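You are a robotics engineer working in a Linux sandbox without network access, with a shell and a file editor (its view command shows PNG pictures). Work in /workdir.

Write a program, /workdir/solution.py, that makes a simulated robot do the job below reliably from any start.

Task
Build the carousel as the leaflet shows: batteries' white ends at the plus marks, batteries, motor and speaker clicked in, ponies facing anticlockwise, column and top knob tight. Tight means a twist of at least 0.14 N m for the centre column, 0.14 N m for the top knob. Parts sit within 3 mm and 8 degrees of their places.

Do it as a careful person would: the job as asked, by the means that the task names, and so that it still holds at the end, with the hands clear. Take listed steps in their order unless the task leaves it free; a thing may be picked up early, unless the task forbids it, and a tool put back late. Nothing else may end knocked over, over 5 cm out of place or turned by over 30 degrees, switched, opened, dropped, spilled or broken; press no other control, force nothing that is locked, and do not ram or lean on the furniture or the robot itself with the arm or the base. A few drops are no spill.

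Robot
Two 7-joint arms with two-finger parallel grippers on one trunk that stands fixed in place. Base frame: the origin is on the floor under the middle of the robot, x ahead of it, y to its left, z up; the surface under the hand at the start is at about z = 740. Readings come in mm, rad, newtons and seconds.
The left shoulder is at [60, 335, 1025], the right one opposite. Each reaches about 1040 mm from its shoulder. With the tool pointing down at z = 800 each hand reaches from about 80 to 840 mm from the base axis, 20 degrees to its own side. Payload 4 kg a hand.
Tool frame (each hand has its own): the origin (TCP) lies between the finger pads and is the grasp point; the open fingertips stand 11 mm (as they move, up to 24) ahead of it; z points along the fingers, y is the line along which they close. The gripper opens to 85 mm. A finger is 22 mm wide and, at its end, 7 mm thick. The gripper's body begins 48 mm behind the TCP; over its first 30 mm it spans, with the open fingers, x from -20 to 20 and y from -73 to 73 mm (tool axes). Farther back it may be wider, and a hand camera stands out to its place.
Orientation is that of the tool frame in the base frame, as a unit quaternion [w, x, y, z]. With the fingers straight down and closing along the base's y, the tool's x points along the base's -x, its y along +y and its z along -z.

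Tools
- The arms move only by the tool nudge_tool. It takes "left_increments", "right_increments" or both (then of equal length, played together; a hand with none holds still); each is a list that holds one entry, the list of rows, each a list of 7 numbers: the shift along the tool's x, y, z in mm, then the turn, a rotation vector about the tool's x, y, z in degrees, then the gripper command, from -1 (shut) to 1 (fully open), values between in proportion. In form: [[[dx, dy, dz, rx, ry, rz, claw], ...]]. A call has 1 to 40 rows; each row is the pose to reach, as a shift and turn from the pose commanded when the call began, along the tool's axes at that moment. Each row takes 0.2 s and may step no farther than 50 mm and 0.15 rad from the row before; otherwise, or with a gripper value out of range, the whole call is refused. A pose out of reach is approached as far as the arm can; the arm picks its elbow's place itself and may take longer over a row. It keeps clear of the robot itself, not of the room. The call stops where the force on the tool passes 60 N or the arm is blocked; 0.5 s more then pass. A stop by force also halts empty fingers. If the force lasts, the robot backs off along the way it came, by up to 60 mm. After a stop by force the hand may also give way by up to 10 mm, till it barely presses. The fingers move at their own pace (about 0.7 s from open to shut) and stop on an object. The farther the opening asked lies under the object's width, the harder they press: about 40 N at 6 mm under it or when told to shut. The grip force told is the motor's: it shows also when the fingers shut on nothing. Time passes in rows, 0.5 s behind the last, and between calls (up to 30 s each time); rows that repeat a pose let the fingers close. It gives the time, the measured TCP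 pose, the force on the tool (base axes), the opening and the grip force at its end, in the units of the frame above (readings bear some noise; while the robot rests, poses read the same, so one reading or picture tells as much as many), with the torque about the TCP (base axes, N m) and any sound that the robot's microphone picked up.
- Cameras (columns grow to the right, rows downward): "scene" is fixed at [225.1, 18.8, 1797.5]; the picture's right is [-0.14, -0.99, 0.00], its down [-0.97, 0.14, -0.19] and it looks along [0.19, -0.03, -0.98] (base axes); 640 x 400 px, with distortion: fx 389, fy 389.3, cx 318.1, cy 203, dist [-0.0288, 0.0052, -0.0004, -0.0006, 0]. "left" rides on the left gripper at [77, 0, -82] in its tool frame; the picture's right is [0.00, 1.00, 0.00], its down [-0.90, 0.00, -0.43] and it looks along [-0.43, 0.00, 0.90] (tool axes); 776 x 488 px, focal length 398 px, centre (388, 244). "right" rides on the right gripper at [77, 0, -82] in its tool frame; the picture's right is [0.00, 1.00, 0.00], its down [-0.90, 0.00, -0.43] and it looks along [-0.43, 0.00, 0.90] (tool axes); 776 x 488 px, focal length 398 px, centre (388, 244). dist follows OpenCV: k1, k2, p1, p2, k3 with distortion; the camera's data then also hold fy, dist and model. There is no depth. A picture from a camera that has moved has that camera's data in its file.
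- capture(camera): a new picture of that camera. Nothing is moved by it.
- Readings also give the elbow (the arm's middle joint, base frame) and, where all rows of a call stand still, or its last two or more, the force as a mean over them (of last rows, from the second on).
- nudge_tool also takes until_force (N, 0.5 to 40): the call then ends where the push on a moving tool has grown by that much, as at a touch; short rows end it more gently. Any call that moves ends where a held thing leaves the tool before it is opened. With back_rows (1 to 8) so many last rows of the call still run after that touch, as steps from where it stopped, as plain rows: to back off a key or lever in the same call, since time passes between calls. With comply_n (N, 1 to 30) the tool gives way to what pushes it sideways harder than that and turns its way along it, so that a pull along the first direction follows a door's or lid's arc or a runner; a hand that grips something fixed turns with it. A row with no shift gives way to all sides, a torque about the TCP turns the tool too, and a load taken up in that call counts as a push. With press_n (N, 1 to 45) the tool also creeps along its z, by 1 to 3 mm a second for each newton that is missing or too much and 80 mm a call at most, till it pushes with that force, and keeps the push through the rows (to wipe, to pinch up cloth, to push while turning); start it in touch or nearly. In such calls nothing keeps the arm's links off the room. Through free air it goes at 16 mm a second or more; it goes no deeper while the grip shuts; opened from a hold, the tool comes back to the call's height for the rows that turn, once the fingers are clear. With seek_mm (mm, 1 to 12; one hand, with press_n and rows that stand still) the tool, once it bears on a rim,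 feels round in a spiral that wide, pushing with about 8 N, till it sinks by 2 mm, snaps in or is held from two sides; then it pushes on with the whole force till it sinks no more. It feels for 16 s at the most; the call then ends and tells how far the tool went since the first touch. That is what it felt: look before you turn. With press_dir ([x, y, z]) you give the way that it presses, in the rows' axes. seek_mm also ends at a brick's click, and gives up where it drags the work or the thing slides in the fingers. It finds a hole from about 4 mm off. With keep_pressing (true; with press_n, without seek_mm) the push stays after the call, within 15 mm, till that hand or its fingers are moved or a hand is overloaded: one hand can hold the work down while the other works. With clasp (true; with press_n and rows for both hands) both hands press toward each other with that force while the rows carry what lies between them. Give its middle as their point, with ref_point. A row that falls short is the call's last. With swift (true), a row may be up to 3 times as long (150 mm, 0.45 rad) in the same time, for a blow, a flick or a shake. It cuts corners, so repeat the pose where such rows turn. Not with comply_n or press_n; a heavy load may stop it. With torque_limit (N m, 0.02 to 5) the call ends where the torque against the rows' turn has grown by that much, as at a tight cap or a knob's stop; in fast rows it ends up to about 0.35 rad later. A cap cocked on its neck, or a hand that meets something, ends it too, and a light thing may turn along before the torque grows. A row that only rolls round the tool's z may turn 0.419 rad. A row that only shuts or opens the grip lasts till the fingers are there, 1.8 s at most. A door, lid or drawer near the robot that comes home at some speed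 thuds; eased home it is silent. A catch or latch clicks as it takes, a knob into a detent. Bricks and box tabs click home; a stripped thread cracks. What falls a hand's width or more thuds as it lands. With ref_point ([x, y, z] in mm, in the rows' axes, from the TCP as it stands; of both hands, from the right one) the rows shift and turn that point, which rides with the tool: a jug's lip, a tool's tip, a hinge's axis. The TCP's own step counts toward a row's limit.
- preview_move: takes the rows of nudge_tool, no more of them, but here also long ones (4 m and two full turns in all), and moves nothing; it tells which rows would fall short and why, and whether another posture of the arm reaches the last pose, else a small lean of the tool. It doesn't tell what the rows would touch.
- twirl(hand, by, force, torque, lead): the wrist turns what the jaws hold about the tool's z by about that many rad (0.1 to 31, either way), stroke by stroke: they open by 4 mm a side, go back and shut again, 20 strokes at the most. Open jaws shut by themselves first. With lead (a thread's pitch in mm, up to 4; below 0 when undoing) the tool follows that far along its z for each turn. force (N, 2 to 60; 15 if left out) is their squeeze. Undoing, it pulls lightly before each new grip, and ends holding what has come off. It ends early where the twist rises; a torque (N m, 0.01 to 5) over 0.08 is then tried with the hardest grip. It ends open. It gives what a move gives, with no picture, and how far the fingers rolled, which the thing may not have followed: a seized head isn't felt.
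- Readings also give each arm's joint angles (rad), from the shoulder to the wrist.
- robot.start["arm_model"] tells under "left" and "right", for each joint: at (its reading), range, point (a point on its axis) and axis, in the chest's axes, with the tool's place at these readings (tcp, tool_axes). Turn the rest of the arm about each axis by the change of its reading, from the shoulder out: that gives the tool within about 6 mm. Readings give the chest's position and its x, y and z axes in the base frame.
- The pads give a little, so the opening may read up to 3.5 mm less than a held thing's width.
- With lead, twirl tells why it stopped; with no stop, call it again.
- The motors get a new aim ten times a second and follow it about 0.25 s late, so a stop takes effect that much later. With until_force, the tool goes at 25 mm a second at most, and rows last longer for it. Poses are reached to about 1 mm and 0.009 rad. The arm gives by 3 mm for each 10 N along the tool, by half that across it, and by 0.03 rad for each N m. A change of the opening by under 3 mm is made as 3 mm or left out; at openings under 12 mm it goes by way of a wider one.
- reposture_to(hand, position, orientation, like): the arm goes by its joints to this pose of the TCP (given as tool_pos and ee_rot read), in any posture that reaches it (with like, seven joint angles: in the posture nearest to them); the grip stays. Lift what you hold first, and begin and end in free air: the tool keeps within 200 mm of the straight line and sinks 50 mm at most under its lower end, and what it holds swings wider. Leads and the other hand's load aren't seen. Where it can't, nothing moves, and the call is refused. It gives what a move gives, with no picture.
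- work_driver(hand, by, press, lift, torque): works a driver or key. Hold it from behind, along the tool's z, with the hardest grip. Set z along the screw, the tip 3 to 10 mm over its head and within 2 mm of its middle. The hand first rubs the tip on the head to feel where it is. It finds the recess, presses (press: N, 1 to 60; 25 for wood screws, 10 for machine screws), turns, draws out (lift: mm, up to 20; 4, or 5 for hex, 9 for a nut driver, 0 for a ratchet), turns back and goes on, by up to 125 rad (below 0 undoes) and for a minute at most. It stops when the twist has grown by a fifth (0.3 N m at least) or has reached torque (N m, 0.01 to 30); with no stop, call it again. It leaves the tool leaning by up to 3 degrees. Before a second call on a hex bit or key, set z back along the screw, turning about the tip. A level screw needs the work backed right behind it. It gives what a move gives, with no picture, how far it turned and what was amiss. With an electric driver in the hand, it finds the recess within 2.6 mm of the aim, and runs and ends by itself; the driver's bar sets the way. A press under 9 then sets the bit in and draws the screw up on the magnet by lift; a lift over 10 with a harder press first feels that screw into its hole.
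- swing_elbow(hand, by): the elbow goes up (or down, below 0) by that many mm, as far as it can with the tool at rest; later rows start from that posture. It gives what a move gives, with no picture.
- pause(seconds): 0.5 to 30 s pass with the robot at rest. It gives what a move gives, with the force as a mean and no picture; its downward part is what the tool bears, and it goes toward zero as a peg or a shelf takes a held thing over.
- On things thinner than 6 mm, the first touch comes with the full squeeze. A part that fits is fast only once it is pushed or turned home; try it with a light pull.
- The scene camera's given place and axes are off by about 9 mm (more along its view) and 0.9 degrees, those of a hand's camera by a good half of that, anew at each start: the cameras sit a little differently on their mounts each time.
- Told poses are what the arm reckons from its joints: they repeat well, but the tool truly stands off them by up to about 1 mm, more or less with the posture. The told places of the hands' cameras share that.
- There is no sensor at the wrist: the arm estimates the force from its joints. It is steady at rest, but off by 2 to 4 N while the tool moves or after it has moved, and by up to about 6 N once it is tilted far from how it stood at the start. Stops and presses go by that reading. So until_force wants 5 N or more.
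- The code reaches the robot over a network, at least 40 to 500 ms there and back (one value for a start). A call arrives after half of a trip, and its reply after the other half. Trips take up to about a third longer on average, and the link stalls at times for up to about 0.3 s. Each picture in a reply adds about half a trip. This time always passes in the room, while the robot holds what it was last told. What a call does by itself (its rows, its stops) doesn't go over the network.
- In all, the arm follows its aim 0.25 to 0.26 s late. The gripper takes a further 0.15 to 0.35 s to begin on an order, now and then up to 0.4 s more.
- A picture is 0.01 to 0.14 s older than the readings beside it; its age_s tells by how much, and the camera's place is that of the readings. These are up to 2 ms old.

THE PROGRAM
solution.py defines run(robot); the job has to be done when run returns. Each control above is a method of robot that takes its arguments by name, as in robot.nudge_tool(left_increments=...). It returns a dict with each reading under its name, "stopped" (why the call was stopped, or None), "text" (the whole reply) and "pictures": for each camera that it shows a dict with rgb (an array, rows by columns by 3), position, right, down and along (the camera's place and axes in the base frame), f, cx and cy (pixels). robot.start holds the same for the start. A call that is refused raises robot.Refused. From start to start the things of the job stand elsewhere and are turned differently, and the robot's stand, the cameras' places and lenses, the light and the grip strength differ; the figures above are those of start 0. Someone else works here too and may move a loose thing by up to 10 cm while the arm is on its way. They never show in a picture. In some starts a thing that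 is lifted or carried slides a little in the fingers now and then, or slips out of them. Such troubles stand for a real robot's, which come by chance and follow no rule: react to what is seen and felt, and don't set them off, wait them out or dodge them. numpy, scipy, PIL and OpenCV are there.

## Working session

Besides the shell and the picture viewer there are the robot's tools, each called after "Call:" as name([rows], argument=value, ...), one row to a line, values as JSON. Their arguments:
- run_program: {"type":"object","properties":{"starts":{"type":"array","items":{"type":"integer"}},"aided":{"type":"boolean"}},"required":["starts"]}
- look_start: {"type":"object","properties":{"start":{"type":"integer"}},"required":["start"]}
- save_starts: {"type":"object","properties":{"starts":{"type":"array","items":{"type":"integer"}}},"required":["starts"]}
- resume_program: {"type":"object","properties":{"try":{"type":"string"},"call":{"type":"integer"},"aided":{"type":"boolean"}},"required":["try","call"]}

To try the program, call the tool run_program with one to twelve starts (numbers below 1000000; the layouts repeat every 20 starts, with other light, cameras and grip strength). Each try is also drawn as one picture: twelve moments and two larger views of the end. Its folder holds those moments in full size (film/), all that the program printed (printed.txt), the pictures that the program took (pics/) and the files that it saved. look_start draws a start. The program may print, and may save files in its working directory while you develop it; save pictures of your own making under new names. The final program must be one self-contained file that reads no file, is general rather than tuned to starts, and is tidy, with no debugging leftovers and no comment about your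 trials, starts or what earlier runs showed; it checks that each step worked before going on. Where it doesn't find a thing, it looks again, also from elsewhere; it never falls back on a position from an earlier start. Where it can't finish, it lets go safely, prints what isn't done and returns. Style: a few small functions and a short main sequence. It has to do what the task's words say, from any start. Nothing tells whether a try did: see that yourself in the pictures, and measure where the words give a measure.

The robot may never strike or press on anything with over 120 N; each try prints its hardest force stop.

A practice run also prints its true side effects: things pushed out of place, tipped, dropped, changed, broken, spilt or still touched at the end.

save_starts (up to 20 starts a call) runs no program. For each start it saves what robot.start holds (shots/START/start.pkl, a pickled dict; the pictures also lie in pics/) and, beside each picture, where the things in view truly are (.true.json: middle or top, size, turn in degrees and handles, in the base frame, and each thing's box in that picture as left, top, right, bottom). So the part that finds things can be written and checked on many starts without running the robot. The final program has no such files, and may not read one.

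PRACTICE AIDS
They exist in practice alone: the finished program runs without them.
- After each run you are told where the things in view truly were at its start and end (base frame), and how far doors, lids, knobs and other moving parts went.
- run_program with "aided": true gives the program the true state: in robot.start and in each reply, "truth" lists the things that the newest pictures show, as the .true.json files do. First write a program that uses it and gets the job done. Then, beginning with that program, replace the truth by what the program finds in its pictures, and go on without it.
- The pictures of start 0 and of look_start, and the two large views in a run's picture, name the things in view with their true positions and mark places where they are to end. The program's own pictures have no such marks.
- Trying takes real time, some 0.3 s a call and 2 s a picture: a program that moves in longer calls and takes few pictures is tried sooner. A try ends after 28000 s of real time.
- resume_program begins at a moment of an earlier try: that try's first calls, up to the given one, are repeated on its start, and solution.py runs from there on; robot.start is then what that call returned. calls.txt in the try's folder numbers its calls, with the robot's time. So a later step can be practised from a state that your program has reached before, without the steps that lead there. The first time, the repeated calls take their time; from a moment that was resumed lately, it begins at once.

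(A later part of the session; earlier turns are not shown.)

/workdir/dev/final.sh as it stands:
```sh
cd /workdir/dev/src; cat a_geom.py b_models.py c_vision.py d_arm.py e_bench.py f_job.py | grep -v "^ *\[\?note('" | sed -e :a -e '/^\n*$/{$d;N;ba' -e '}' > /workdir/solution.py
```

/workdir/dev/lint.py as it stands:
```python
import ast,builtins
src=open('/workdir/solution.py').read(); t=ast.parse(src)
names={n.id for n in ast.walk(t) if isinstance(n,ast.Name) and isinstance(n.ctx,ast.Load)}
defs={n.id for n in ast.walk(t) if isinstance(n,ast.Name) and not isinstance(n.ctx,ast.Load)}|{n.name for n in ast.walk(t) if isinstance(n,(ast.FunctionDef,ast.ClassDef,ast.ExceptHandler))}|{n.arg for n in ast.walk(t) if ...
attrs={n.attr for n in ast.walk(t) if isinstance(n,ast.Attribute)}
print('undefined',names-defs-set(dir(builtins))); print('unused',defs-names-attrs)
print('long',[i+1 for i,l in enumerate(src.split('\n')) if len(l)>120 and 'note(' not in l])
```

```bash
cd /workdir && cut -c1-200 runs/053_start105/printed.txt; ls runs/053_start105; cat runs/052_start216/printed.txt | cut -c1-200
```

```text
z at start 925.6
[597.2 104.7 927. ] None
knob None col 164.0 can 301.0 base 84.0 [597.0, 104.0]
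== undo
5 -25 0 z -0.2 w 21.6 g 44 M 0.10 -0.04 twist -0.15 F 8.0 knob None col 165.0 can 302.0 base 84.0 [597.0, 104.0]
5 -25 0 z 0.0 w 21.6 g 44 M 0.03 0.01 twist -0.06 F 7.2 knob None col 165.0 can 303.0 base 84.0 [597.0, 104.0]
5 -25 0 z 0.4 w 21.6 g 44 M 0.12 -0.12 twist -0.03 F 8.0 knob None col 165.0 can 303.0 base 84.0 [598.0, 104.0]
5 -25 0 z -0.7 w 21.6 g 44 M 0.23 0.00 twist -0.01 F 8.1 knob None col 165.0 can 303.0 base 84.0 [598.0, 104.0]
== steps
5 10 0 z -0.1 w 21.6 g 44 M -0.04 -0.07 twist 0.03 F 7.2 knob None col 165.0 can 303.0 base 84.0 [598.0, 104.0]
5 10 0 z -0.9 w 21.6 g 44 M -0.04 -0.05 twist 0.00 F 7.6 knob None col 165.0 can 303.0 base 84.0 [598.0, 104.0]
5 10 0 z 0.5 w 22.0 g 43 M -0.12 -0.15 twist 0.03 F 7.1 knob None col 165.0 can 303.0 base 84.0 [598.0, 104.0]
5 10 0 z 0.0 w 21.6 g 44 M -0.07 0.04 twist 0.04 F 7.3 knob None col 165.0 can 303.0 base 84.0 [598.0, 104.0]
5 10 0 z 0.2 w 22.0 g 44 M 0.06 0.15 twist 0.10 F 7.6 knob None col 165.0 can 303.0 base 84.0 [598.0, 104.0]
5 10 0 z -0.4 w 21.6 g 44 M 0.16 0.12 twist 0.13 F 7.4 knob None col 165.0 can 302.0 base 84.0 [598.0, 104.0]
5 10 0 z 0.1 w 22.0 g 44 M 0.11 0.27 twist 0.19 F 7.5 knob None col 165.0 can 302.0 base 84.0 [598.0, 104.0]
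5 10 0 z -0.2 w 21.6 g 44 M -0.06 0.19 twist 0.22 F 7.4 knob None col 165.0 can 302.0 base 84.0 [598.0, 104.0]
5 10 0 z 0.3 w 21.6 g 44 M -0.07 0.18 twist 0.23 F 7.2 knob None col 164.0 can 301.0 base 84.0 [598.0, 104.0]
5 10 0 z -0.5 w 21.6 g 44 M -0.20 0.10 twist 0.24 F 7.0 knob None col 164.0 can 301.0 base 84.0 [598.0, 104.0]
5 10 0 z -0.3 w 21.6 g 44 M 0.12 0.34 twist 0.22 F 6.7 knob None col 164.0 can 301.0 base 84.0 [598.0, 104.0]
5 10 0 z -0.1 w 21.6 g 44 M -0.05 0.14 twist 0.22 F 7.1 knob None col 164.0 can 300.0 base 84.0 [598.0, 104.0]
5 10 0 z 0.0 w 21.6 g 44 M 0.05 0.22 twist 0.20 F 7.2 knob None col 164.0 can 300.0 base 84.0 [598.0, 104.0]
== undo
5 -25 0 z -0.7 w 22.0 g 44 M 0.01 -0.16 twist -0.10 F 7.2 knob None col 164.0 can 301.0 base 84.0 [599.0, 104.0]
5 -25 0 z 0.5 w 22.0 g 44 M -0.04 0.11 twist -0.02 F 7.8 knob None col 164.0 can 301.0 base 84.0 [599.0, 104.0]
5 -25 0 z -0.3 w 22.0 g 44 M -0.11 -0.06 twist -0.02 F 7.5 knob None col 164.0 can 301.0 base 84.0 [599.0, 104.0]
5 -25 0 z 0.3 w 21.6 g 44 M 0.12 0.05 twist -0.01 F 7.4 knob None col 164.0 can 301.0 base 84.0 [599.0, 103.0]
== steps
5 10 0 z 0.0 w 21.6 g 44 M -0.12 -0.01 twist -0.02 F 7.6 knob None col 164.0 can 301.0 base 84.0 [599.0, 103.0]
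5 10 0 z 0.0 w 22.0 g 44 M -0.02 -0.12 twist -0.01 F 7.4 knob None col 164.0 can 301.0 base 84.0 [599.0, 103.0]
5 10 0 z -0.3 w 21.6 g 44 M -0.06 0.04 twist 0.00 F 7.3 knob None col 164.0 can 301.0 base 84.0 [599.0, 103.0]
5 10 0 z 0.2 w 22.0 g 44 M -0.20 -0.05 twist 0.03 F 7.4 knob None col 164.0 can 301.0 base 84.0 [599.0, 103.0]
5 10 0 z 0.2 w 21.6 g 43 M -0.12 0.03 twist -0.01 F 7.3 knob None col 164.0 can 301.0 base 84.0 [599.0, 103.0]
5 10 0 z -0.4 w 21.6 g 44 M -0.06 0.00 twist 0.02 F 6.6 knob None col 164.0 can 301.0 base 84.0 [599.0, 103.0]
5 10 0 z -0.1 w 22.0 g 43 M -0.02 0.05 twist 0.11 F 7.6 knob None col 164.0 can 301.0 base 84.0 [599.0, 103.0]
5 10 0 z 0.0 w 21.6 g 44 M -0.05 0.30 twist 0.15 F 7.1 knob None col 164.0 can 300.0 base 84.0 [599.0, 103.0]
5 10 0 z -0.3 w 22.0 g 43 M 0.13 0.16 twist 0.16 F 7.4 knob None col 164.0 can 300.0 base 84.0 [599.0, 103.0]
5 10 0 z 0.7 w 21.6 g 44 M -0.17 0.08 twist 0.26 F 7.3 knob None col 164.0 can 300.0 base 84.0 [599.0, 103.0]
5 10 0 z -0.7 w 21.6 g 44 M -0.05 0.31 twist 0.27 F 7.1 knob None col 163.0 can 299.0 base 84.0 [599.0, 103.0]
5 10 0 z -0.7 w 21.6 g 43 M 0.00 0.19 twist 0.26 F 6.0 knob None col 163.0 can 299.0 base 84.0 [599.0, 103.0]
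5 10 0 z 0.0 w 21.6 g 44 M -0.05 0.14 twist 0.21 F 7.4 knob None col 163.0 can 299.0 base 84.0 [599.0, 103.0]
== weak
5 -45 0 z -0.4 w 22.0 g 44 M -0.05 0.00 twist -0.03 F 7.9 knob None col 163.0 can 299.0 base 84.0 [600.0, 103.0]
5 -45 0 z 0.5 w 22.0 g 44 M -0.11 -0.18 twist -0.01 F 7.4 knob None col 163.0 can 299.0 base 84.0 [600.0, 103.0]
5 45 0 z -0.6 w 22.0 g 17 M -0.01 -0.13 twist 0.02 F 6.4 knob None col 163.0 can 299.0 base 84.0 [600.0, 103.0]
5 45 0 z -2.0 w 22.0 g 15 M -0.01 0.28 twist 0.09 F 5.0 knob None col 163.0 can 299.0 base 84.0 [600.0, 103.0]
5 45 0 z -3.2 w 21.6 g 18 M 0.15 0.14 twist 0.06 F 2.1 knob None col 163.0 can 299.0 base 84.0 [600.0, 103.0]
5 45 0 z -2.6 w 21.6 g 18 M -0.02 0.28 twist 0.19 F 1.9 knob None col 163.0 can 298.0 base 84.0 [600.0, 103.0]
5 45 0 z -3.2 w 21.6 g 18 M -0.01 0.12 twist 0.03 F 2.4 knob None col 163.0 can 298.0 base 83.0 [601.0, 103.0]
== weak deep
3 45 3 z -4.5 w 21.6 g 19 M -0.02 0.00 twist 0.07 F 3.1 knob None col 163.0 can 298.0 base 82.0 [600.0, 103.0]
3 45 3 z -4.4 w 21.6 g 18 M -0.06 0.34 twist 0.17 F 4.2 knob None col 163.0 can 298.0 base 80.0 [598.0, 103.0]
3 45 3 z -4.6 w 21.6 g 18 M 0.02 0.26 twist 0.07 F 2.6 knob None col 163.0 can 298.0 base 80.0 [598.0, 103.0]
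== strong
5 20 0 z 0.1 w 21.6 g 44 M -0.10 0.21 twist 0.26 F 7.1 knob None col 162.0 can 297.0 base 80.0 [598.0, 103.0]
5 20 0 z -0.3 w 21.6 g 44 M 0.20 0.28 twist 0.17 F 7.1 knob None col 162.0 can 296.0 base 80.0 [598.0, 103.0]
calls.txt
film
film.png
pics
printed.txt
solution.py
['carousel base', 'turntable', 'striped canopy', 'collar', 'top knob', 'green plug', 'leaflet', 'pony stand', 'cell rest']
{'name': 'top knob', 'centre': [588.0, 97.0, 915.0], 'size': [22.0, 22.0, 30.0], 'yaw': 152.0, 'tilt': 0, 'foot_top_z': [900.0, 930.0]}
knob 286.0 col None can 57.0 base -134.0 [588.0, 97.0]
== as now
5 45 0 z -1.5 w 21.5 g 26 M -0.03 0.23 twist 0.08 F 4.9 knob 285.0 col None can 56.0 base -136.0 [583.0, 105.0]
5 45 0 z -2.3 w 21.5 g 26 M 0.05 0.23 twist 0.12 F 3.7 knob 285.0 col None can 56.0 base -138.0 [583.0, 103.0]
5 45 0 z -2.3 w 21.5 g 26 M 0.05 0.19 twist 0.09 F 4.1 knob 284.0 col None can 56.0 base -138.0 [581.0, 100.0]
== deep
3 45 6 z -5.7 w 21.5 g 26 M 0.03 0.18 twist 0.13 F 5.5 knob 279.0 col None can 54.0 base -148.0 [578.0, 102.0]
3 45 6 z -6.1 w 21.1 g 26 M -0.01 0.16 twist 0.12 F 4.7 knob 275.0 col None can 54.0 base -169.0 [576.0, 102.0]
3 45 6 z -5.9 w 21.5 g 26 M -0.03 0.29 twist 0.13 F 4.2 knob 266.0 col None can 53.0 base -173.0 [574.0, 101.0]
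== twirl
3 {'by': 0.6, 'force': 60, 'torque': 0.16, 'lead': 1.0} ['fingers rolled: 0.209', 'strokes: 2', 'stopped: the twist at the wrist rose to the torque asked for'] knob 267.0 col None can 53.0 base -173.0
3 {'by': 0.6, 'force': 60, 'torque': 0.25, 'lead': 1.0} ['fingers rolled: 0.593', 'strokes: 1'] knob 265.0 col None can 52.0 base 180.0 [571.0, 101.0]
== undo
3 -60 3 z -4.5 w 21.5 g 26 M 0.00 -0.09 twist -0.12 F 2.6 knob 267.0 col None can 53.0 base -176.0 [566.0, 97.0]
3 -30 3 z -3.6 w 21.5 g 26 M -0.01 -0.09 twist -0.06 F 2.5 knob 267.0 col None can 53.0 base -171.0 [560.0, 94.0]
== deep
3 45 6 z -5.8 w 21.5 g 26 M -0.06 0.09 twist 0.15 F 5.1 knob 263.0 col None can 52.0 base -176.0 [556.0, 95.0]
3 45 6 z -5.9 w 21.5 g 26 M 0.16 0.31 twist 0.09 F 5.5 knob 260.0 col None can 51.0 base 176.0 [553.0, 98.0]
3 45 6 z -6.0 w 21.5 g 26 M -0.11 0.12 twist 0.16 F 5.8 knob 255.0 col None can 50.0 base 169.0 [550.0, 99.0]
== to hub
6 45 8 z -6.1 w 21.5 g 25 M 0.04 0.24 twist 0.20 F 12.8 knob 251.0 col None can 48.0 base 168.0 [548.0, 98.0]
6 45 8 z -6.3 w 21.5 g 25 M 0.00 0.20 twist 0.19 F 12.7 knob 249.0 col None can 47.0 base 166.0 [545.0, 101.0]
6 45 8 z -6.2 w 21.5 g 26 M -0.01 0.28 twist 0.23 F 11.7 knob 245.0 col None can 45.0 base 164.0 [543.0, 101.0]
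```

```bash
cd /workdir/dev && sh final.sh && python lint.py; wc -l /workdir/solution.py; cat /workdir/runs/050_start216/printed.txt | cut -c1-200; cat /workdir/runs/051_start216/printed.txt | cut -c1-200
```

```text
undefined set()
unused {'__init__', 'run', '_'}
long []
1692 /workdir/solution.py
The centre column is tight, at a twist of 0.25 N m.
Giving up, as the fingers missed the top knob. Not done: top knob.
36  [ 587.2    91.9   927.1  -130.12] w 21.8 25.7 F [-4.4  0.3  4.3] M 0.02 ('base', [587.0, 91.0], -108.0) ('nopy', [587.0, 91.0], -48.0) ('lumn', [587.0, 91.0], -70.0)
1  [ 587.3    91.8   927.1  -130.11] w 30.3 0.1 F [-3.1  0.4 -1.9] M 0.02 ('base', [587.0, 91.0], -108.0) ('nopy', [587.0, 91.0], -48.0) ('lumn', [587.0, 91.0], -70.0)
    stroke 145.19141755849643 [ 927.1  -130.11] 928.5 twist 0.0
35  [586.3   91.1  927.   145.08] w 30.3 0.1 F [-1.7  1.1 -1.5] M -0.06 ('base', [587.0, 91.0], -108.0) ('nopy', [587.0, 91.0], -48.0) ('lumn', [587.0, 91.0], -70.0)
1  [586.6   91.4  927.6  144.96] w 21.8 25.9 F [-1.4  1.7 -1.5] M -0.04 ('base', [587.0, 91.0], -108.0) ('nopy', [587.0, 91.0], -48.0) ('lumn', [587.0, 91.0], -70.0)
36 stop [587.    92.3  927.    52.76] w 21.8 26.0 F [-1.2  0.3 -0.7] M 0.1 ('base', [587.0, 91.0], -108.0) ('nopy', [587.0, 91.0], -48.0) ('lumn', [587.0, 91.0], -70.0)
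4  [587.2   92.3  926.9   37.75] w 21.8 26.4 F [-3.1 -1.6  5.6] M 0.03 ('base', [587.0, 91.0], -108.0) ('nopy', [587.0, 91.0], -48.0) ('lumn', [587.0, 91.0], -70.0)
1  [587.2   92.3  926.9   37.75] w 30.7 0.0 F [-1.8 -0.8 -0.9] M 0.03 ('base', [587.0, 91.0], -108.0) ('nopy', [587.0, 91.0], -48.0) ('lumn', [587.0, 91.0], -70.0)
    stroke 145.0792636320876 [926.9   37.75] 927.7355793956708 twist 0.0
1  [587.2   91.5  928.    37.81] w 30.7 0.0 F [-1.4 -1.1 -0.2] M -0.03 ('base', [587.0, 91.0], -108.0) ('nopy', [587.0, 91.0], -48.0) ('lumn', [587.0, 91.0], -70.0)
1  [587.2  91.6 928.1  37.8] w 21.8 25.6 F [-1.3 -1.1 -0.2] M -0.03 ('base', [587.0, 91.0], -108.0) ('nopy', [587.0, 91.0], -48.0) ('lumn', [587.0, 91.0], -70.0)
23 stop [587.1   91.6  926.8  -55.83] w 21.5 25.6 F [-0.3  0.7  0.6] M -0.01 ('base', [587.0, 91.0], -108.0) ('nopy', [587.0, 91.0], -49.0) ('lumn', [587.0, 91.0], -70.0)
4  [587.5   91.5  926.4  -70.58] w 21.5 26.2 F [-2.7  0.2  4.9] M 0.16 ('base', [587.0, 91.0], -108.0) ('nopy', [587.0, 91.0], -49.0) ('lumn', [587.0, 92.0], -70.0)
1  [587.4   91.4  926.3  -70.58] w 30.0 0.0 F [-1.7  1.2 -1.7] M 0.1 ('base', [587.0, 91.0], -108.0) ('nopy', [587.0, 91.0], -49.0) ('lumn', [587.0, 91.0], -70.0)
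    stroke 37.806019264724455 [926.3  -70.58] 927.4374959548118 twist 0.06
27  [586.8   91.6  927.4  145.07] w 30.0 0.1 F [-1.   0.1 -0.6] M -0.03 ('base', [587.0, 91.0], -108.0) ('nopy', [587.0, 91.0], -49.0) ('lumn', [587.0, 91.0], -70.0)
1  [586.9   91.6  927.5  144.96] w 21.8 25.7 F [-0.9  0.6 -0.6] M 0.01 ('base', [587.0, 91.0], -108.0) ('nopy', [587.0, 91.0], -49.0) ('lumn', [587.0, 91.0], -70.0)
36 stop [587.7  91.7 926.7 129.4] w 21.8 25.8 F [-1.6  0.5 -1.9] M -0.11 ('base', [587.0, 92.0], -108.0) ('nopy', [587.0, 91.0], -49.0) ('lumn', [587.0, 92.0], -70.0)
4  [588.1   91.3  925.5  114.91] w 21.5 26.0 F [ 0.9 -0.4  5.1] M 0.31 ('base', [587.0, 92.0], -108.0) ('nopy', [587.0, 91.0], -49.0) ('lumn', [587.0, 92.0], -70.0)
1  [588.    91.3  925.5  114.77] w 30.7 0.1 F [0.2 0.4 0.5] M 0.18 ('base', [587.0, 92.0], -108.0) ('nopy', [587.0, 91.0], -49.0) ('lumn', [587.0, 92.0], -70.0)
    stroke 145.0728470268749 [925.5  114.77] 927.1357243635427 twist 0.13
1  [587.4   91.5  926.5  114.72] w 30.7 0.0 F [-0.4  2.6 -0.2] M 0.11 ('base', [587.0, 92.0], -108.0) ('nopy', [587.0, 91.0], -49.0) ('lumn', [587.0, 92.0], -70.0)
1  [587.5   91.7  926.6  114.85] w 21.5 26.4 F [-0.1  2.6 -0.3] M 0.16 ('base', [587.0, 92.0], -108.0) ('nopy', [587.0, 91.0], -49.0) ('lumn', [587.0, 92.0], -70.0)
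8  [587.1   91.5  924.5   70.16] w 21.8 25.7 F [-1.7  0.   2.9] M 0.17 ('base', [587.0, 92.0], -108.0) ('nopy', [587.0, 91.0], -50.0) ('lumn', [588.0, 92.0], -71.0)
1  [587.1   90.8  921.6   69.63] w 30.3 0.1 F [-1.9 -0.5  0.2] M 0.09 ('base', [587.0, 92.0], -108.0) ('nopy', [587.0, 91.0], -50.0) ('lumn', [587.0, 92.0], -71.0)
    stroke 114.72498331132249 [921.6   69.63] 927.0505380594468 twist 0.08000000000000002
1  [586.    91.8  927.4   69.51] w 30.3 0.2 F [-0.3  0.7 -3. ] M 0.1 ('base', [587.0, 92.0], -108.0) ('nopy', [587.0, 91.0], -50.0) ('lumn', [587.0, 92.0], -71.0)
1  [587.1   91.9  927.7   69.56] w 21.5 25.9 F [ 1.1  1.7 -3.3] M 0.05 ('base', [588.0, 91.0], -108.0) ('nopy', [587.0, 91.0], -50.0) ('lumn', [587.0, 91.0], -71.0)
8  [587.6   92.4  925.5   24.92] w 21.8 25.4 F [-0.4 -0.2  5.6] M 0.18 ('base', [588.0, 91.0], -108.0) ('nopy', [587.0, 91.0], -50.0) ('lumn', [588.0, 91.0], -71.0)
1  [587.5   92.3  925.3   24.92] w 30.3 0.1 F [-0.8 -0.3  1.8] M 0.07 ('base', [588.0, 91.0], -108.0) ('nopy', [587.0, 91.0], -50.0) ('lumn', [588.0, 91.0], -71.0)
    stroke 69.51068042718646 [925.3   24.92] 927.0505380594468 twist 0.10999999999999999
1  [587.6   92.4  927.4   24.92] w 30.3 0.1 F [-1.4  0.6  1.2] M 0.06 ('base', [588.0, 91.0], -108.0) ('nopy', [587.0, 91.0], -50.0) ('lumn', [588.0, 91.0], -71.0)
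1  [587.4   92.   926.5   24.52] w 21.8 25.7 F [-1.   0.3 -2.3] M 0.06 ('base', [587.0, 91.0], -108.0) ('nopy', [587.0, 91.0], -50.0) ('lumn', [587.0, 91.0], -71.0)
8  [588.1   91.7  924.8  -20.23] w 21.8 25.7 F [-1.3  0.   1.2] M 0.18 ('base', [588.0, 91.0], -109.0) ('nopy', [587.0, 90.0], -51.0) ('lumn', [588.0, 91.0], -71.0)
1  [588.2  91.2 921.2 -20.2] w 30.7 0.0 F [ 0.1 -0.8 -2.1] M 0.06 ('base', [588.0, 91.0], -109.0) ('nopy', [587.0, 90.0], -51.0) ('lumn', [588.0, 91.0], -71.0)
    stroke 24.919732726487894 [921.2 -20.2] 927.0505380594468 twist 0.12
1  [586.6   91.2  927.5  -20.28] w 30.7 0.0 F [ 0.4 -1.4 -3.7] M 0.04 ('base', [588.0, 91.0], -109.0) ('nopy', [587.0, 90.0], -51.0) ('lumn', [588.0, 91.0], -71.0)
1  [586.5   91.2  927.1  -20.29] w 21.8 25.6 F [ 0.6 -1.1 -3.7] M 0.08 ('base', [588.0, 91.0], -109.0) ('nopy', [587.0, 91.0], -51.0) ('lumn', [588.0, 91.0], -71.0)
8  [587.4   91.8  924.8  -65.16] w 21.8 25.4 F [-1.2 -0.8  3.8] M 0.22 ('base', [588.0, 91.0], -109.0) ('nopy', [587.0, 91.0], -51.0) ('lumn', [588.0, 91.0], -72.0)
1  [586.9   91.6  921.2  -65.17] w 30.7 0.2 F [-0.6  0.1 -0.6] M 0.2 ('base', [588.0, 91.0], -109.0) ('nopy', [587.0, 91.0], -51.0) ('lumn', [588.0, 91.0], -72.0)
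    stroke -20.28090749343781 [921.2  -65.17] 927.0505380594468 twist 0.01999999999999999
27  [587.9   91.2  926.4  145.16] w 30.7 0.0 F [-0.3 -1.5 -2.4] M 0.14 ('base', [588.0, 91.0], -109.0) ('nopy', [587.0, 91.0], -51.0) ('lumn', [588.0, 91.0], -72.0)
1  [587.8   91.4  926.5  145.14] w 21.8 26.2 F [-0.2 -1.2 -2.3] M 0.16 ('base', [588.0, 91.0], -109.0) ('nopy', [587.0, 91.0], -51.0) ('lumn', [588.0, 91.0], -72.0)
36 stop [587.4   91.3  924.9  123.51] w 21.8 25.7 F [-2.5  0.  -1.1] M 0.06 ('base', [588.0, 91.0], -109.0) ('nopy', [587.0, 91.0], -51.0) ('lumn', [588.0, 91.0], -72.0)
4  [588.    91.1  924.1  109.11] w 21.5 25.1 F [ 0.3 -1.3  3.4] M 0.13 ('base', [588.0, 91.0], -109.0) ('nopy', [587.0, 91.0], -52.0) ('lumn', [588.0, 91.0], -72.0)
1  [588.    91.1  924.   109.11] w 30.7 0.1 F [-0.3 -0.5 -1.3] M -0.01 ('base', [588.0, 91.0], -109.0) ('nopy', [587.0, 91.0], -52.0) ('lumn', [588.0, 91.0], -72.0)
    stroke 145.15716268755529 [924.   109.11] 927.0505380594468 twist 0.14
1  [587.5   92.6  927.   108.99] w 30.7 0.0 F [-0.3 -0.7 -2.9] M 0.08 ('base', [588.0, 91.0], -109.0) ('nopy', [587.0, 91.0], -52.0) ('lumn', [588.0, 91.0], -72.0)
1  [587.4   91.7  927.   109.15] w 21.5 25.7 F [ 0.3  0.1 -2.4] M 0.13 ('base', [588.0, 91.0], -109.0) ('nopy', [587.0, 91.0], -52.0) ('lumn', [588.0, 91.0], -72.0)
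8  [587.5   90.9  924.7   64.33] w 21.5 25.7 F [-1.8 -0.3  3.7] M 0.2 ('base', [588.0, 91.0], -109.0) ('nopy', [587.0, 91.0], -52.0) ('lumn', [588.0, 91.0], -72.0)
1  [587.5   91.2  922.6   63.74] w 30.7 0.0 F [-0.8 -0.7 -0.3] M 0.17 ('base', [588.0, 91.0], -109.0) ('nopy', [587.0, 91.0], -52.0) ('lumn', [588.0, 91.0], -72.0)
    stroke 108.98737087060721 [922.6   63.74] 926.9487309020167 twist 0.03
1  [586.8   90.9  927.4   64.13] w 30.7 0.0 F [-3.3 -1.  -1.2] M 0.1 ('base', [588.0, 91.0], -109.0) ('nopy', [587.0, 91.0], -52.0) ('lumn', [588.0, 91.0], -72.0)
1  [586.    91.   926.3   63.83] w 21.5 25.3 F [-1.6  0.5 -2.5] M 0.22 ('base', [587.0, 91.0], -109.0) ('nopy', [586.0, 90.0], -52.0) ('lumn', [586.0, 91.0], -72.0)
26 stop [585.8   91.9  925.8   59.13] w 21.5 26.1 F [-0.6 -1.4  0.2] M 0.15 ('base', [586.0, 91.0], -109.0) ('nopy', [586.0, 91.0], -52.0) ('lumn', [586.0, 91.0], -72.0)
4  [586.3   92.6  924.8   44.27] w 21.8 26.1 F [-1.6 -1.9  4.3] M 0.22 ('base', [586.0, 91.0], -109.0) ('nopy', [586.0, 91.0], -52.0) ('lumn', [586.0, 91.0], -73.0)
1  [585.9   92.6  923.8   44.25] w 30.0 0.0 F [-0.1 -0.6 -0.6] M 0.16 ('base', [586.0, 91.0], -109.0) ('nopy', [586.0, 91.0], -52.0) ('lumn', [586.0, 91.0], -73.0)
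    stroke 64.13340634451083 [923.8   44.25] 926.9487309020167 twist 0.06
1  [587.5   90.9  925.6   44.45] w 30.0 0.0 F [-0.1  0.8 -3.1] M 0.1 ('base', [586.0, 91.0], -109.0) ('nopy', [586.0, 91.0], -52.0) ('lumn', [586.0, 91.0], -73.0)
1  [586.6   91.2  925.6   44.06] w 21.8 25.9 F [-3.  -1.5 -2.7] M 0.1 ('base', [586.0, 92.0], -109.0) ('nopy', [586.0, 91.0], -52.0) ('lumn', [587.0, 92.0], -72.0)
24 stop [587.    91.4  922.8  -38.92] w 21.5 25.9 F [-1.1 -2.2 -0.1] M 0.02 ('base', [592.0, 91.0], -116.0) ('nopy', [591.0, 90.0], -60.0) ('lumn', [592.0, 91.0], -80.0)
4  [587.6   92.3  921.9  -53.31] w 21.8 25.8 F [-2.1 -1.3  4.6] M 0.06 ('base', [592.0, 91.0], -116.0) ('nopy', [591.0, 90.0], -60.0) ('lumn', [592.0, 91.0], -80.0)
1  [587.6   92.3  921.9  -53.31] w 30.0 0.0 F [-1.9 -0.2 -0.4] M -0.03 ('base', [592.0, 91.0], -116.0) ('nopy', [591.0, 90.0], -60.0) ('lumn', [592.0, 91.0], -80.0)
    stroke 44.44824182225932 [921.9  -53.31] 926.8931204387006 twist 0.09
1  [586.4   92.5  926.2  -53.38] w 30.0 0.1 F [-2.2 -1.   0.7] M 0.05 ('base', [592.0, 91.0], -116.0) ('nopy', [591.0, 90.0], -60.0) ('lumn', [592.0, 91.0], -80.0)
1  [586.5   92.4  926.9  -53.37] w 21.8 25.6 F [-2.7 -1.1  0.6] M 0.06 ('base', [592.0, 91.0], -116.0) ('nopy', [591.0, 90.0], -60.0) ('lumn', [592.0, 91.0], -80.0)
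8  [587.4   93.4  925.1  -97.99] w 21.8 25.5 F [-1.   2.2  2.7] M 0.1 ('base', [591.0, 88.0], -120.0) ('nopy', [590.0, 87.0], -65.0) ('lumn', [591.0, 88.0], -84.0)
1  [587.3   92.1  922.4  -98.58] w 30.0 0.3 F [-0.9 -0.4 -3. ] M -0.1 ('base', [591.0, 88.0], -120.0) ('nopy', [590.0, 87.0], -65.0) ('lumn', [591.0, 88.0], -84.0)
    stroke -53.383316858344074 [922.4  -98.58] 926.6198716406375 twist 0.2
31  [586.8   91.5  927.9  144.96] w 30.0 0.2 F [-1.7  0.7 -0.6] M 0.07 ('base', [591.0, 88.0], -120.0) ('nopy', [591.0, 87.0], -65.0) ('lumn', [591.0, 88.0], -84.0)
1  [587.4   89.8  927.4  144.99] w 21.8 26.0 F [-1.6 -1.4  0.5] M 0.01 ('base', [591.0, 88.0], -120.0) ('nopy', [591.0, 89.0], -65.0) ('lumn', [591.0, 89.0], -84.0)
8  [587.3   92.7  924.5  100.27] w 21.8 25.8 F [-1.1  1.7  2.7] M 0.23 ('base', [590.0, 91.0], -122.0) ('nopy', [589.0, 90.0], -67.0) ('lumn', [590.0, 91.0], -87.0)
1  [587.2   91.7  921.5   99.86] w 30.7 0.0 F [-2.6 -0.2 -0.8] M 0.11 ('base', [590.0, 91.0], -122.0) ('nopy', [589.0, 90.0], -67.0) ('lumn', [590.0, 91.0], -87.0)
    stroke 144.9648364080951 [921.5   99.86] 926.6198716406375 twist 0.12000000000000001
1  [587.4   92.   926.    99.85] w 30.7 0.1 F [-0.2  1.1 -2.6] M 0.19 ('base', [590.0, 91.0], -122.0) ('nopy', [589.0, 90.0], -67.0) ('lumn', [590.0, 91.0], -87.0)
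1  [587.8   92.4  926.1   99.85] w 21.8 25.7 F [ 1.2  3.  -1.5] M 0.17 ('base', [590.0, 91.0], -122.0) ('nopy', [589.0, 90.0], -67.0) ('lumn', [590.0, 91.0], -87.0)
8  [588.8   90.8  923.9   55.14] w 21.8 25.4 F [0.8 1.  2.9] M 0.05 ('base', [589.0, 87.0], -126.0) ('nopy', [589.0, 86.0], -71.0) ('lumn', [589.0, 87.0], -91.0)
1  [588.7   90.8  923.7   54.98] w 30.7 0.1 F [-0.4 -0.2 -1.6] M -0.07 ('base', [589.0, 87.0], -126.0) ('nopy', [589.0, 86.0], -71.0) ('lumn', [589.0, 87.0], -91.0)
    stroke 99.8531676481856 [923.7   54.98] 926.6198716406375 twist 0.12000000000000001
1  [586.5   91.5  926.2   54.81] w 30.7 0.1 F [-0.2  0.4 -2.2] M -0.08 ('base', [589.0, 87.0], -126.0) ('nopy', [589.0, 86.0], -71.0) ('lumn', [589.0, 87.0], -91.0)
1  [587.4   91.2  927.    54.88] w 21.8 26.0 F [ 1.3  1.4 -2.3] M 0.0 ('base', [589.0, 87.0], -126.0) ('nopy', [588.0, 86.0], -71.0) ('lumn', [588.0, 86.0], -91.0)
8  [587.9   90.   924.9   10.11] w 21.5 26.1 F [-0.2 -1.2  2.1] M 0.17 ('base', [583.0, 84.0], -131.0) ('nopy', [582.0, 83.0], -77.0) ('lumn', [583.0, 84.0], -96.0)
1  [587.9   89.9  924.7   10.12] w 30.7 0.0 F [-1.3  0.9 -1. ] M 0.03 ('base', [583.0, 84.0], -131.0) ('nopy', [582.0, 83.0], -77.0) ('lumn', [583.0, 84.0], -96.0)
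    stroke 54.81322799344065 [924.7   10.12] 926.6198716406375 twist 0.14
1  [587.8   91.4  926.3    9.65] w 30.7 0.0 F [-0.7  0.1 -0.8] M 0.02 ('base', [583.0, 84.0], -131.0) ('nopy', [582.0, 83.0], -77.0) ('lumn', [583.0, 84.0], -96.0)
1  [588.3   90.9  927.3    9.56] w 21.5 25.7 F [ 1.1 -1.1  1.4] M -0.03 ('base', [583.0, 84.0], -131.0) ('nopy', [582.0, 83.0], -77.0) ('lumn', [583.0, 84.0], -96.0)
8  [588.7   88.5  926.8  -34.74] w 20.7 25.4 F [ 3.  -3.1  3.5] M 0.15 ('base', [575.0, 87.0], -139.0) ('nopy', [574.0, 87.0], -85.0) ('lumn', [575.0, 87.0], -104.0)
1  [588.6   88.3  927.   -34.73] w 30.3 0.2 F [ 0.8  0.2 -0.8] M 0.04 ('base', [575.0, 87.0], -139.0) ('nopy', [574.0, 86.0], -85.0) ('lumn', [575.0, 87.0], -104.0)
    stroke 9.65393767406033 [927.   -34.73] 926.6198716406375 twist 0.10999999999999999
1  [586.4  92.1 926.3 -35.1] w 30.7 0.1 F [ 1.8 -2.3 -0.6] M 0.17 ('base', [575.0, 87.0], -139.0) ('nopy', [574.0, 86.0], -85.0) ('lumn', [575.0, 87.0], -104.0)
1  [587.7  89.9 927.9 -35. ] w 21.1 25.8 F [-0.3 -2.4  1.2] M 0.17 ('base', [575.0, 87.0], -139.0) ('nopy', [575.0, 88.0], -85.0) ('lumn', [575.0, 88.0], -104.0)
8 stop [588.2   91.2  924.4  -64.85] w 0.0 21.4 F [ 0.4 -1.6  0.1] M 0.16 ('base', [571.0, 96.0], -146.0) ('nopy', [567.0, 97.0], -92.0) ('lumn', [569.0, 97.0], -111.0)
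1  [588.1   91.4  924.4  -64.76] w 30.0 0.1 F [-1.3  0.2 -0.6] M 0.04 ('base', [572.0, 95.0], -146.0) ('nopy', [571.0, 94.0], -92.0) ('lumn', [572.0, 95.0], -111.0)
    stroke -35.09569795200409 [924.4  -64.76] 926.6198716406375 twist 0.12
27  [585.2   92.9  928.5  145.25] w 30.7 0.0 F [-4.4  2.2  2. ] M 0.06 ('base', [572.0, 83.0], -137.0) ('nopy', [596.0, 69.0], -85.0) ('lumn', [591.0, 73.0], -103.0)
1  [585.5   92.3  927.4  144.96] w 0.0 20.8 F [-2.9  2.   1.4] M 0.04 ('base', [571.0, 86.0], -137.0) ('nopy', [595.0, 76.0], -85.0) ('lumn', [590.0, 79.0], -103.0)
the fingers missed the top knob
```

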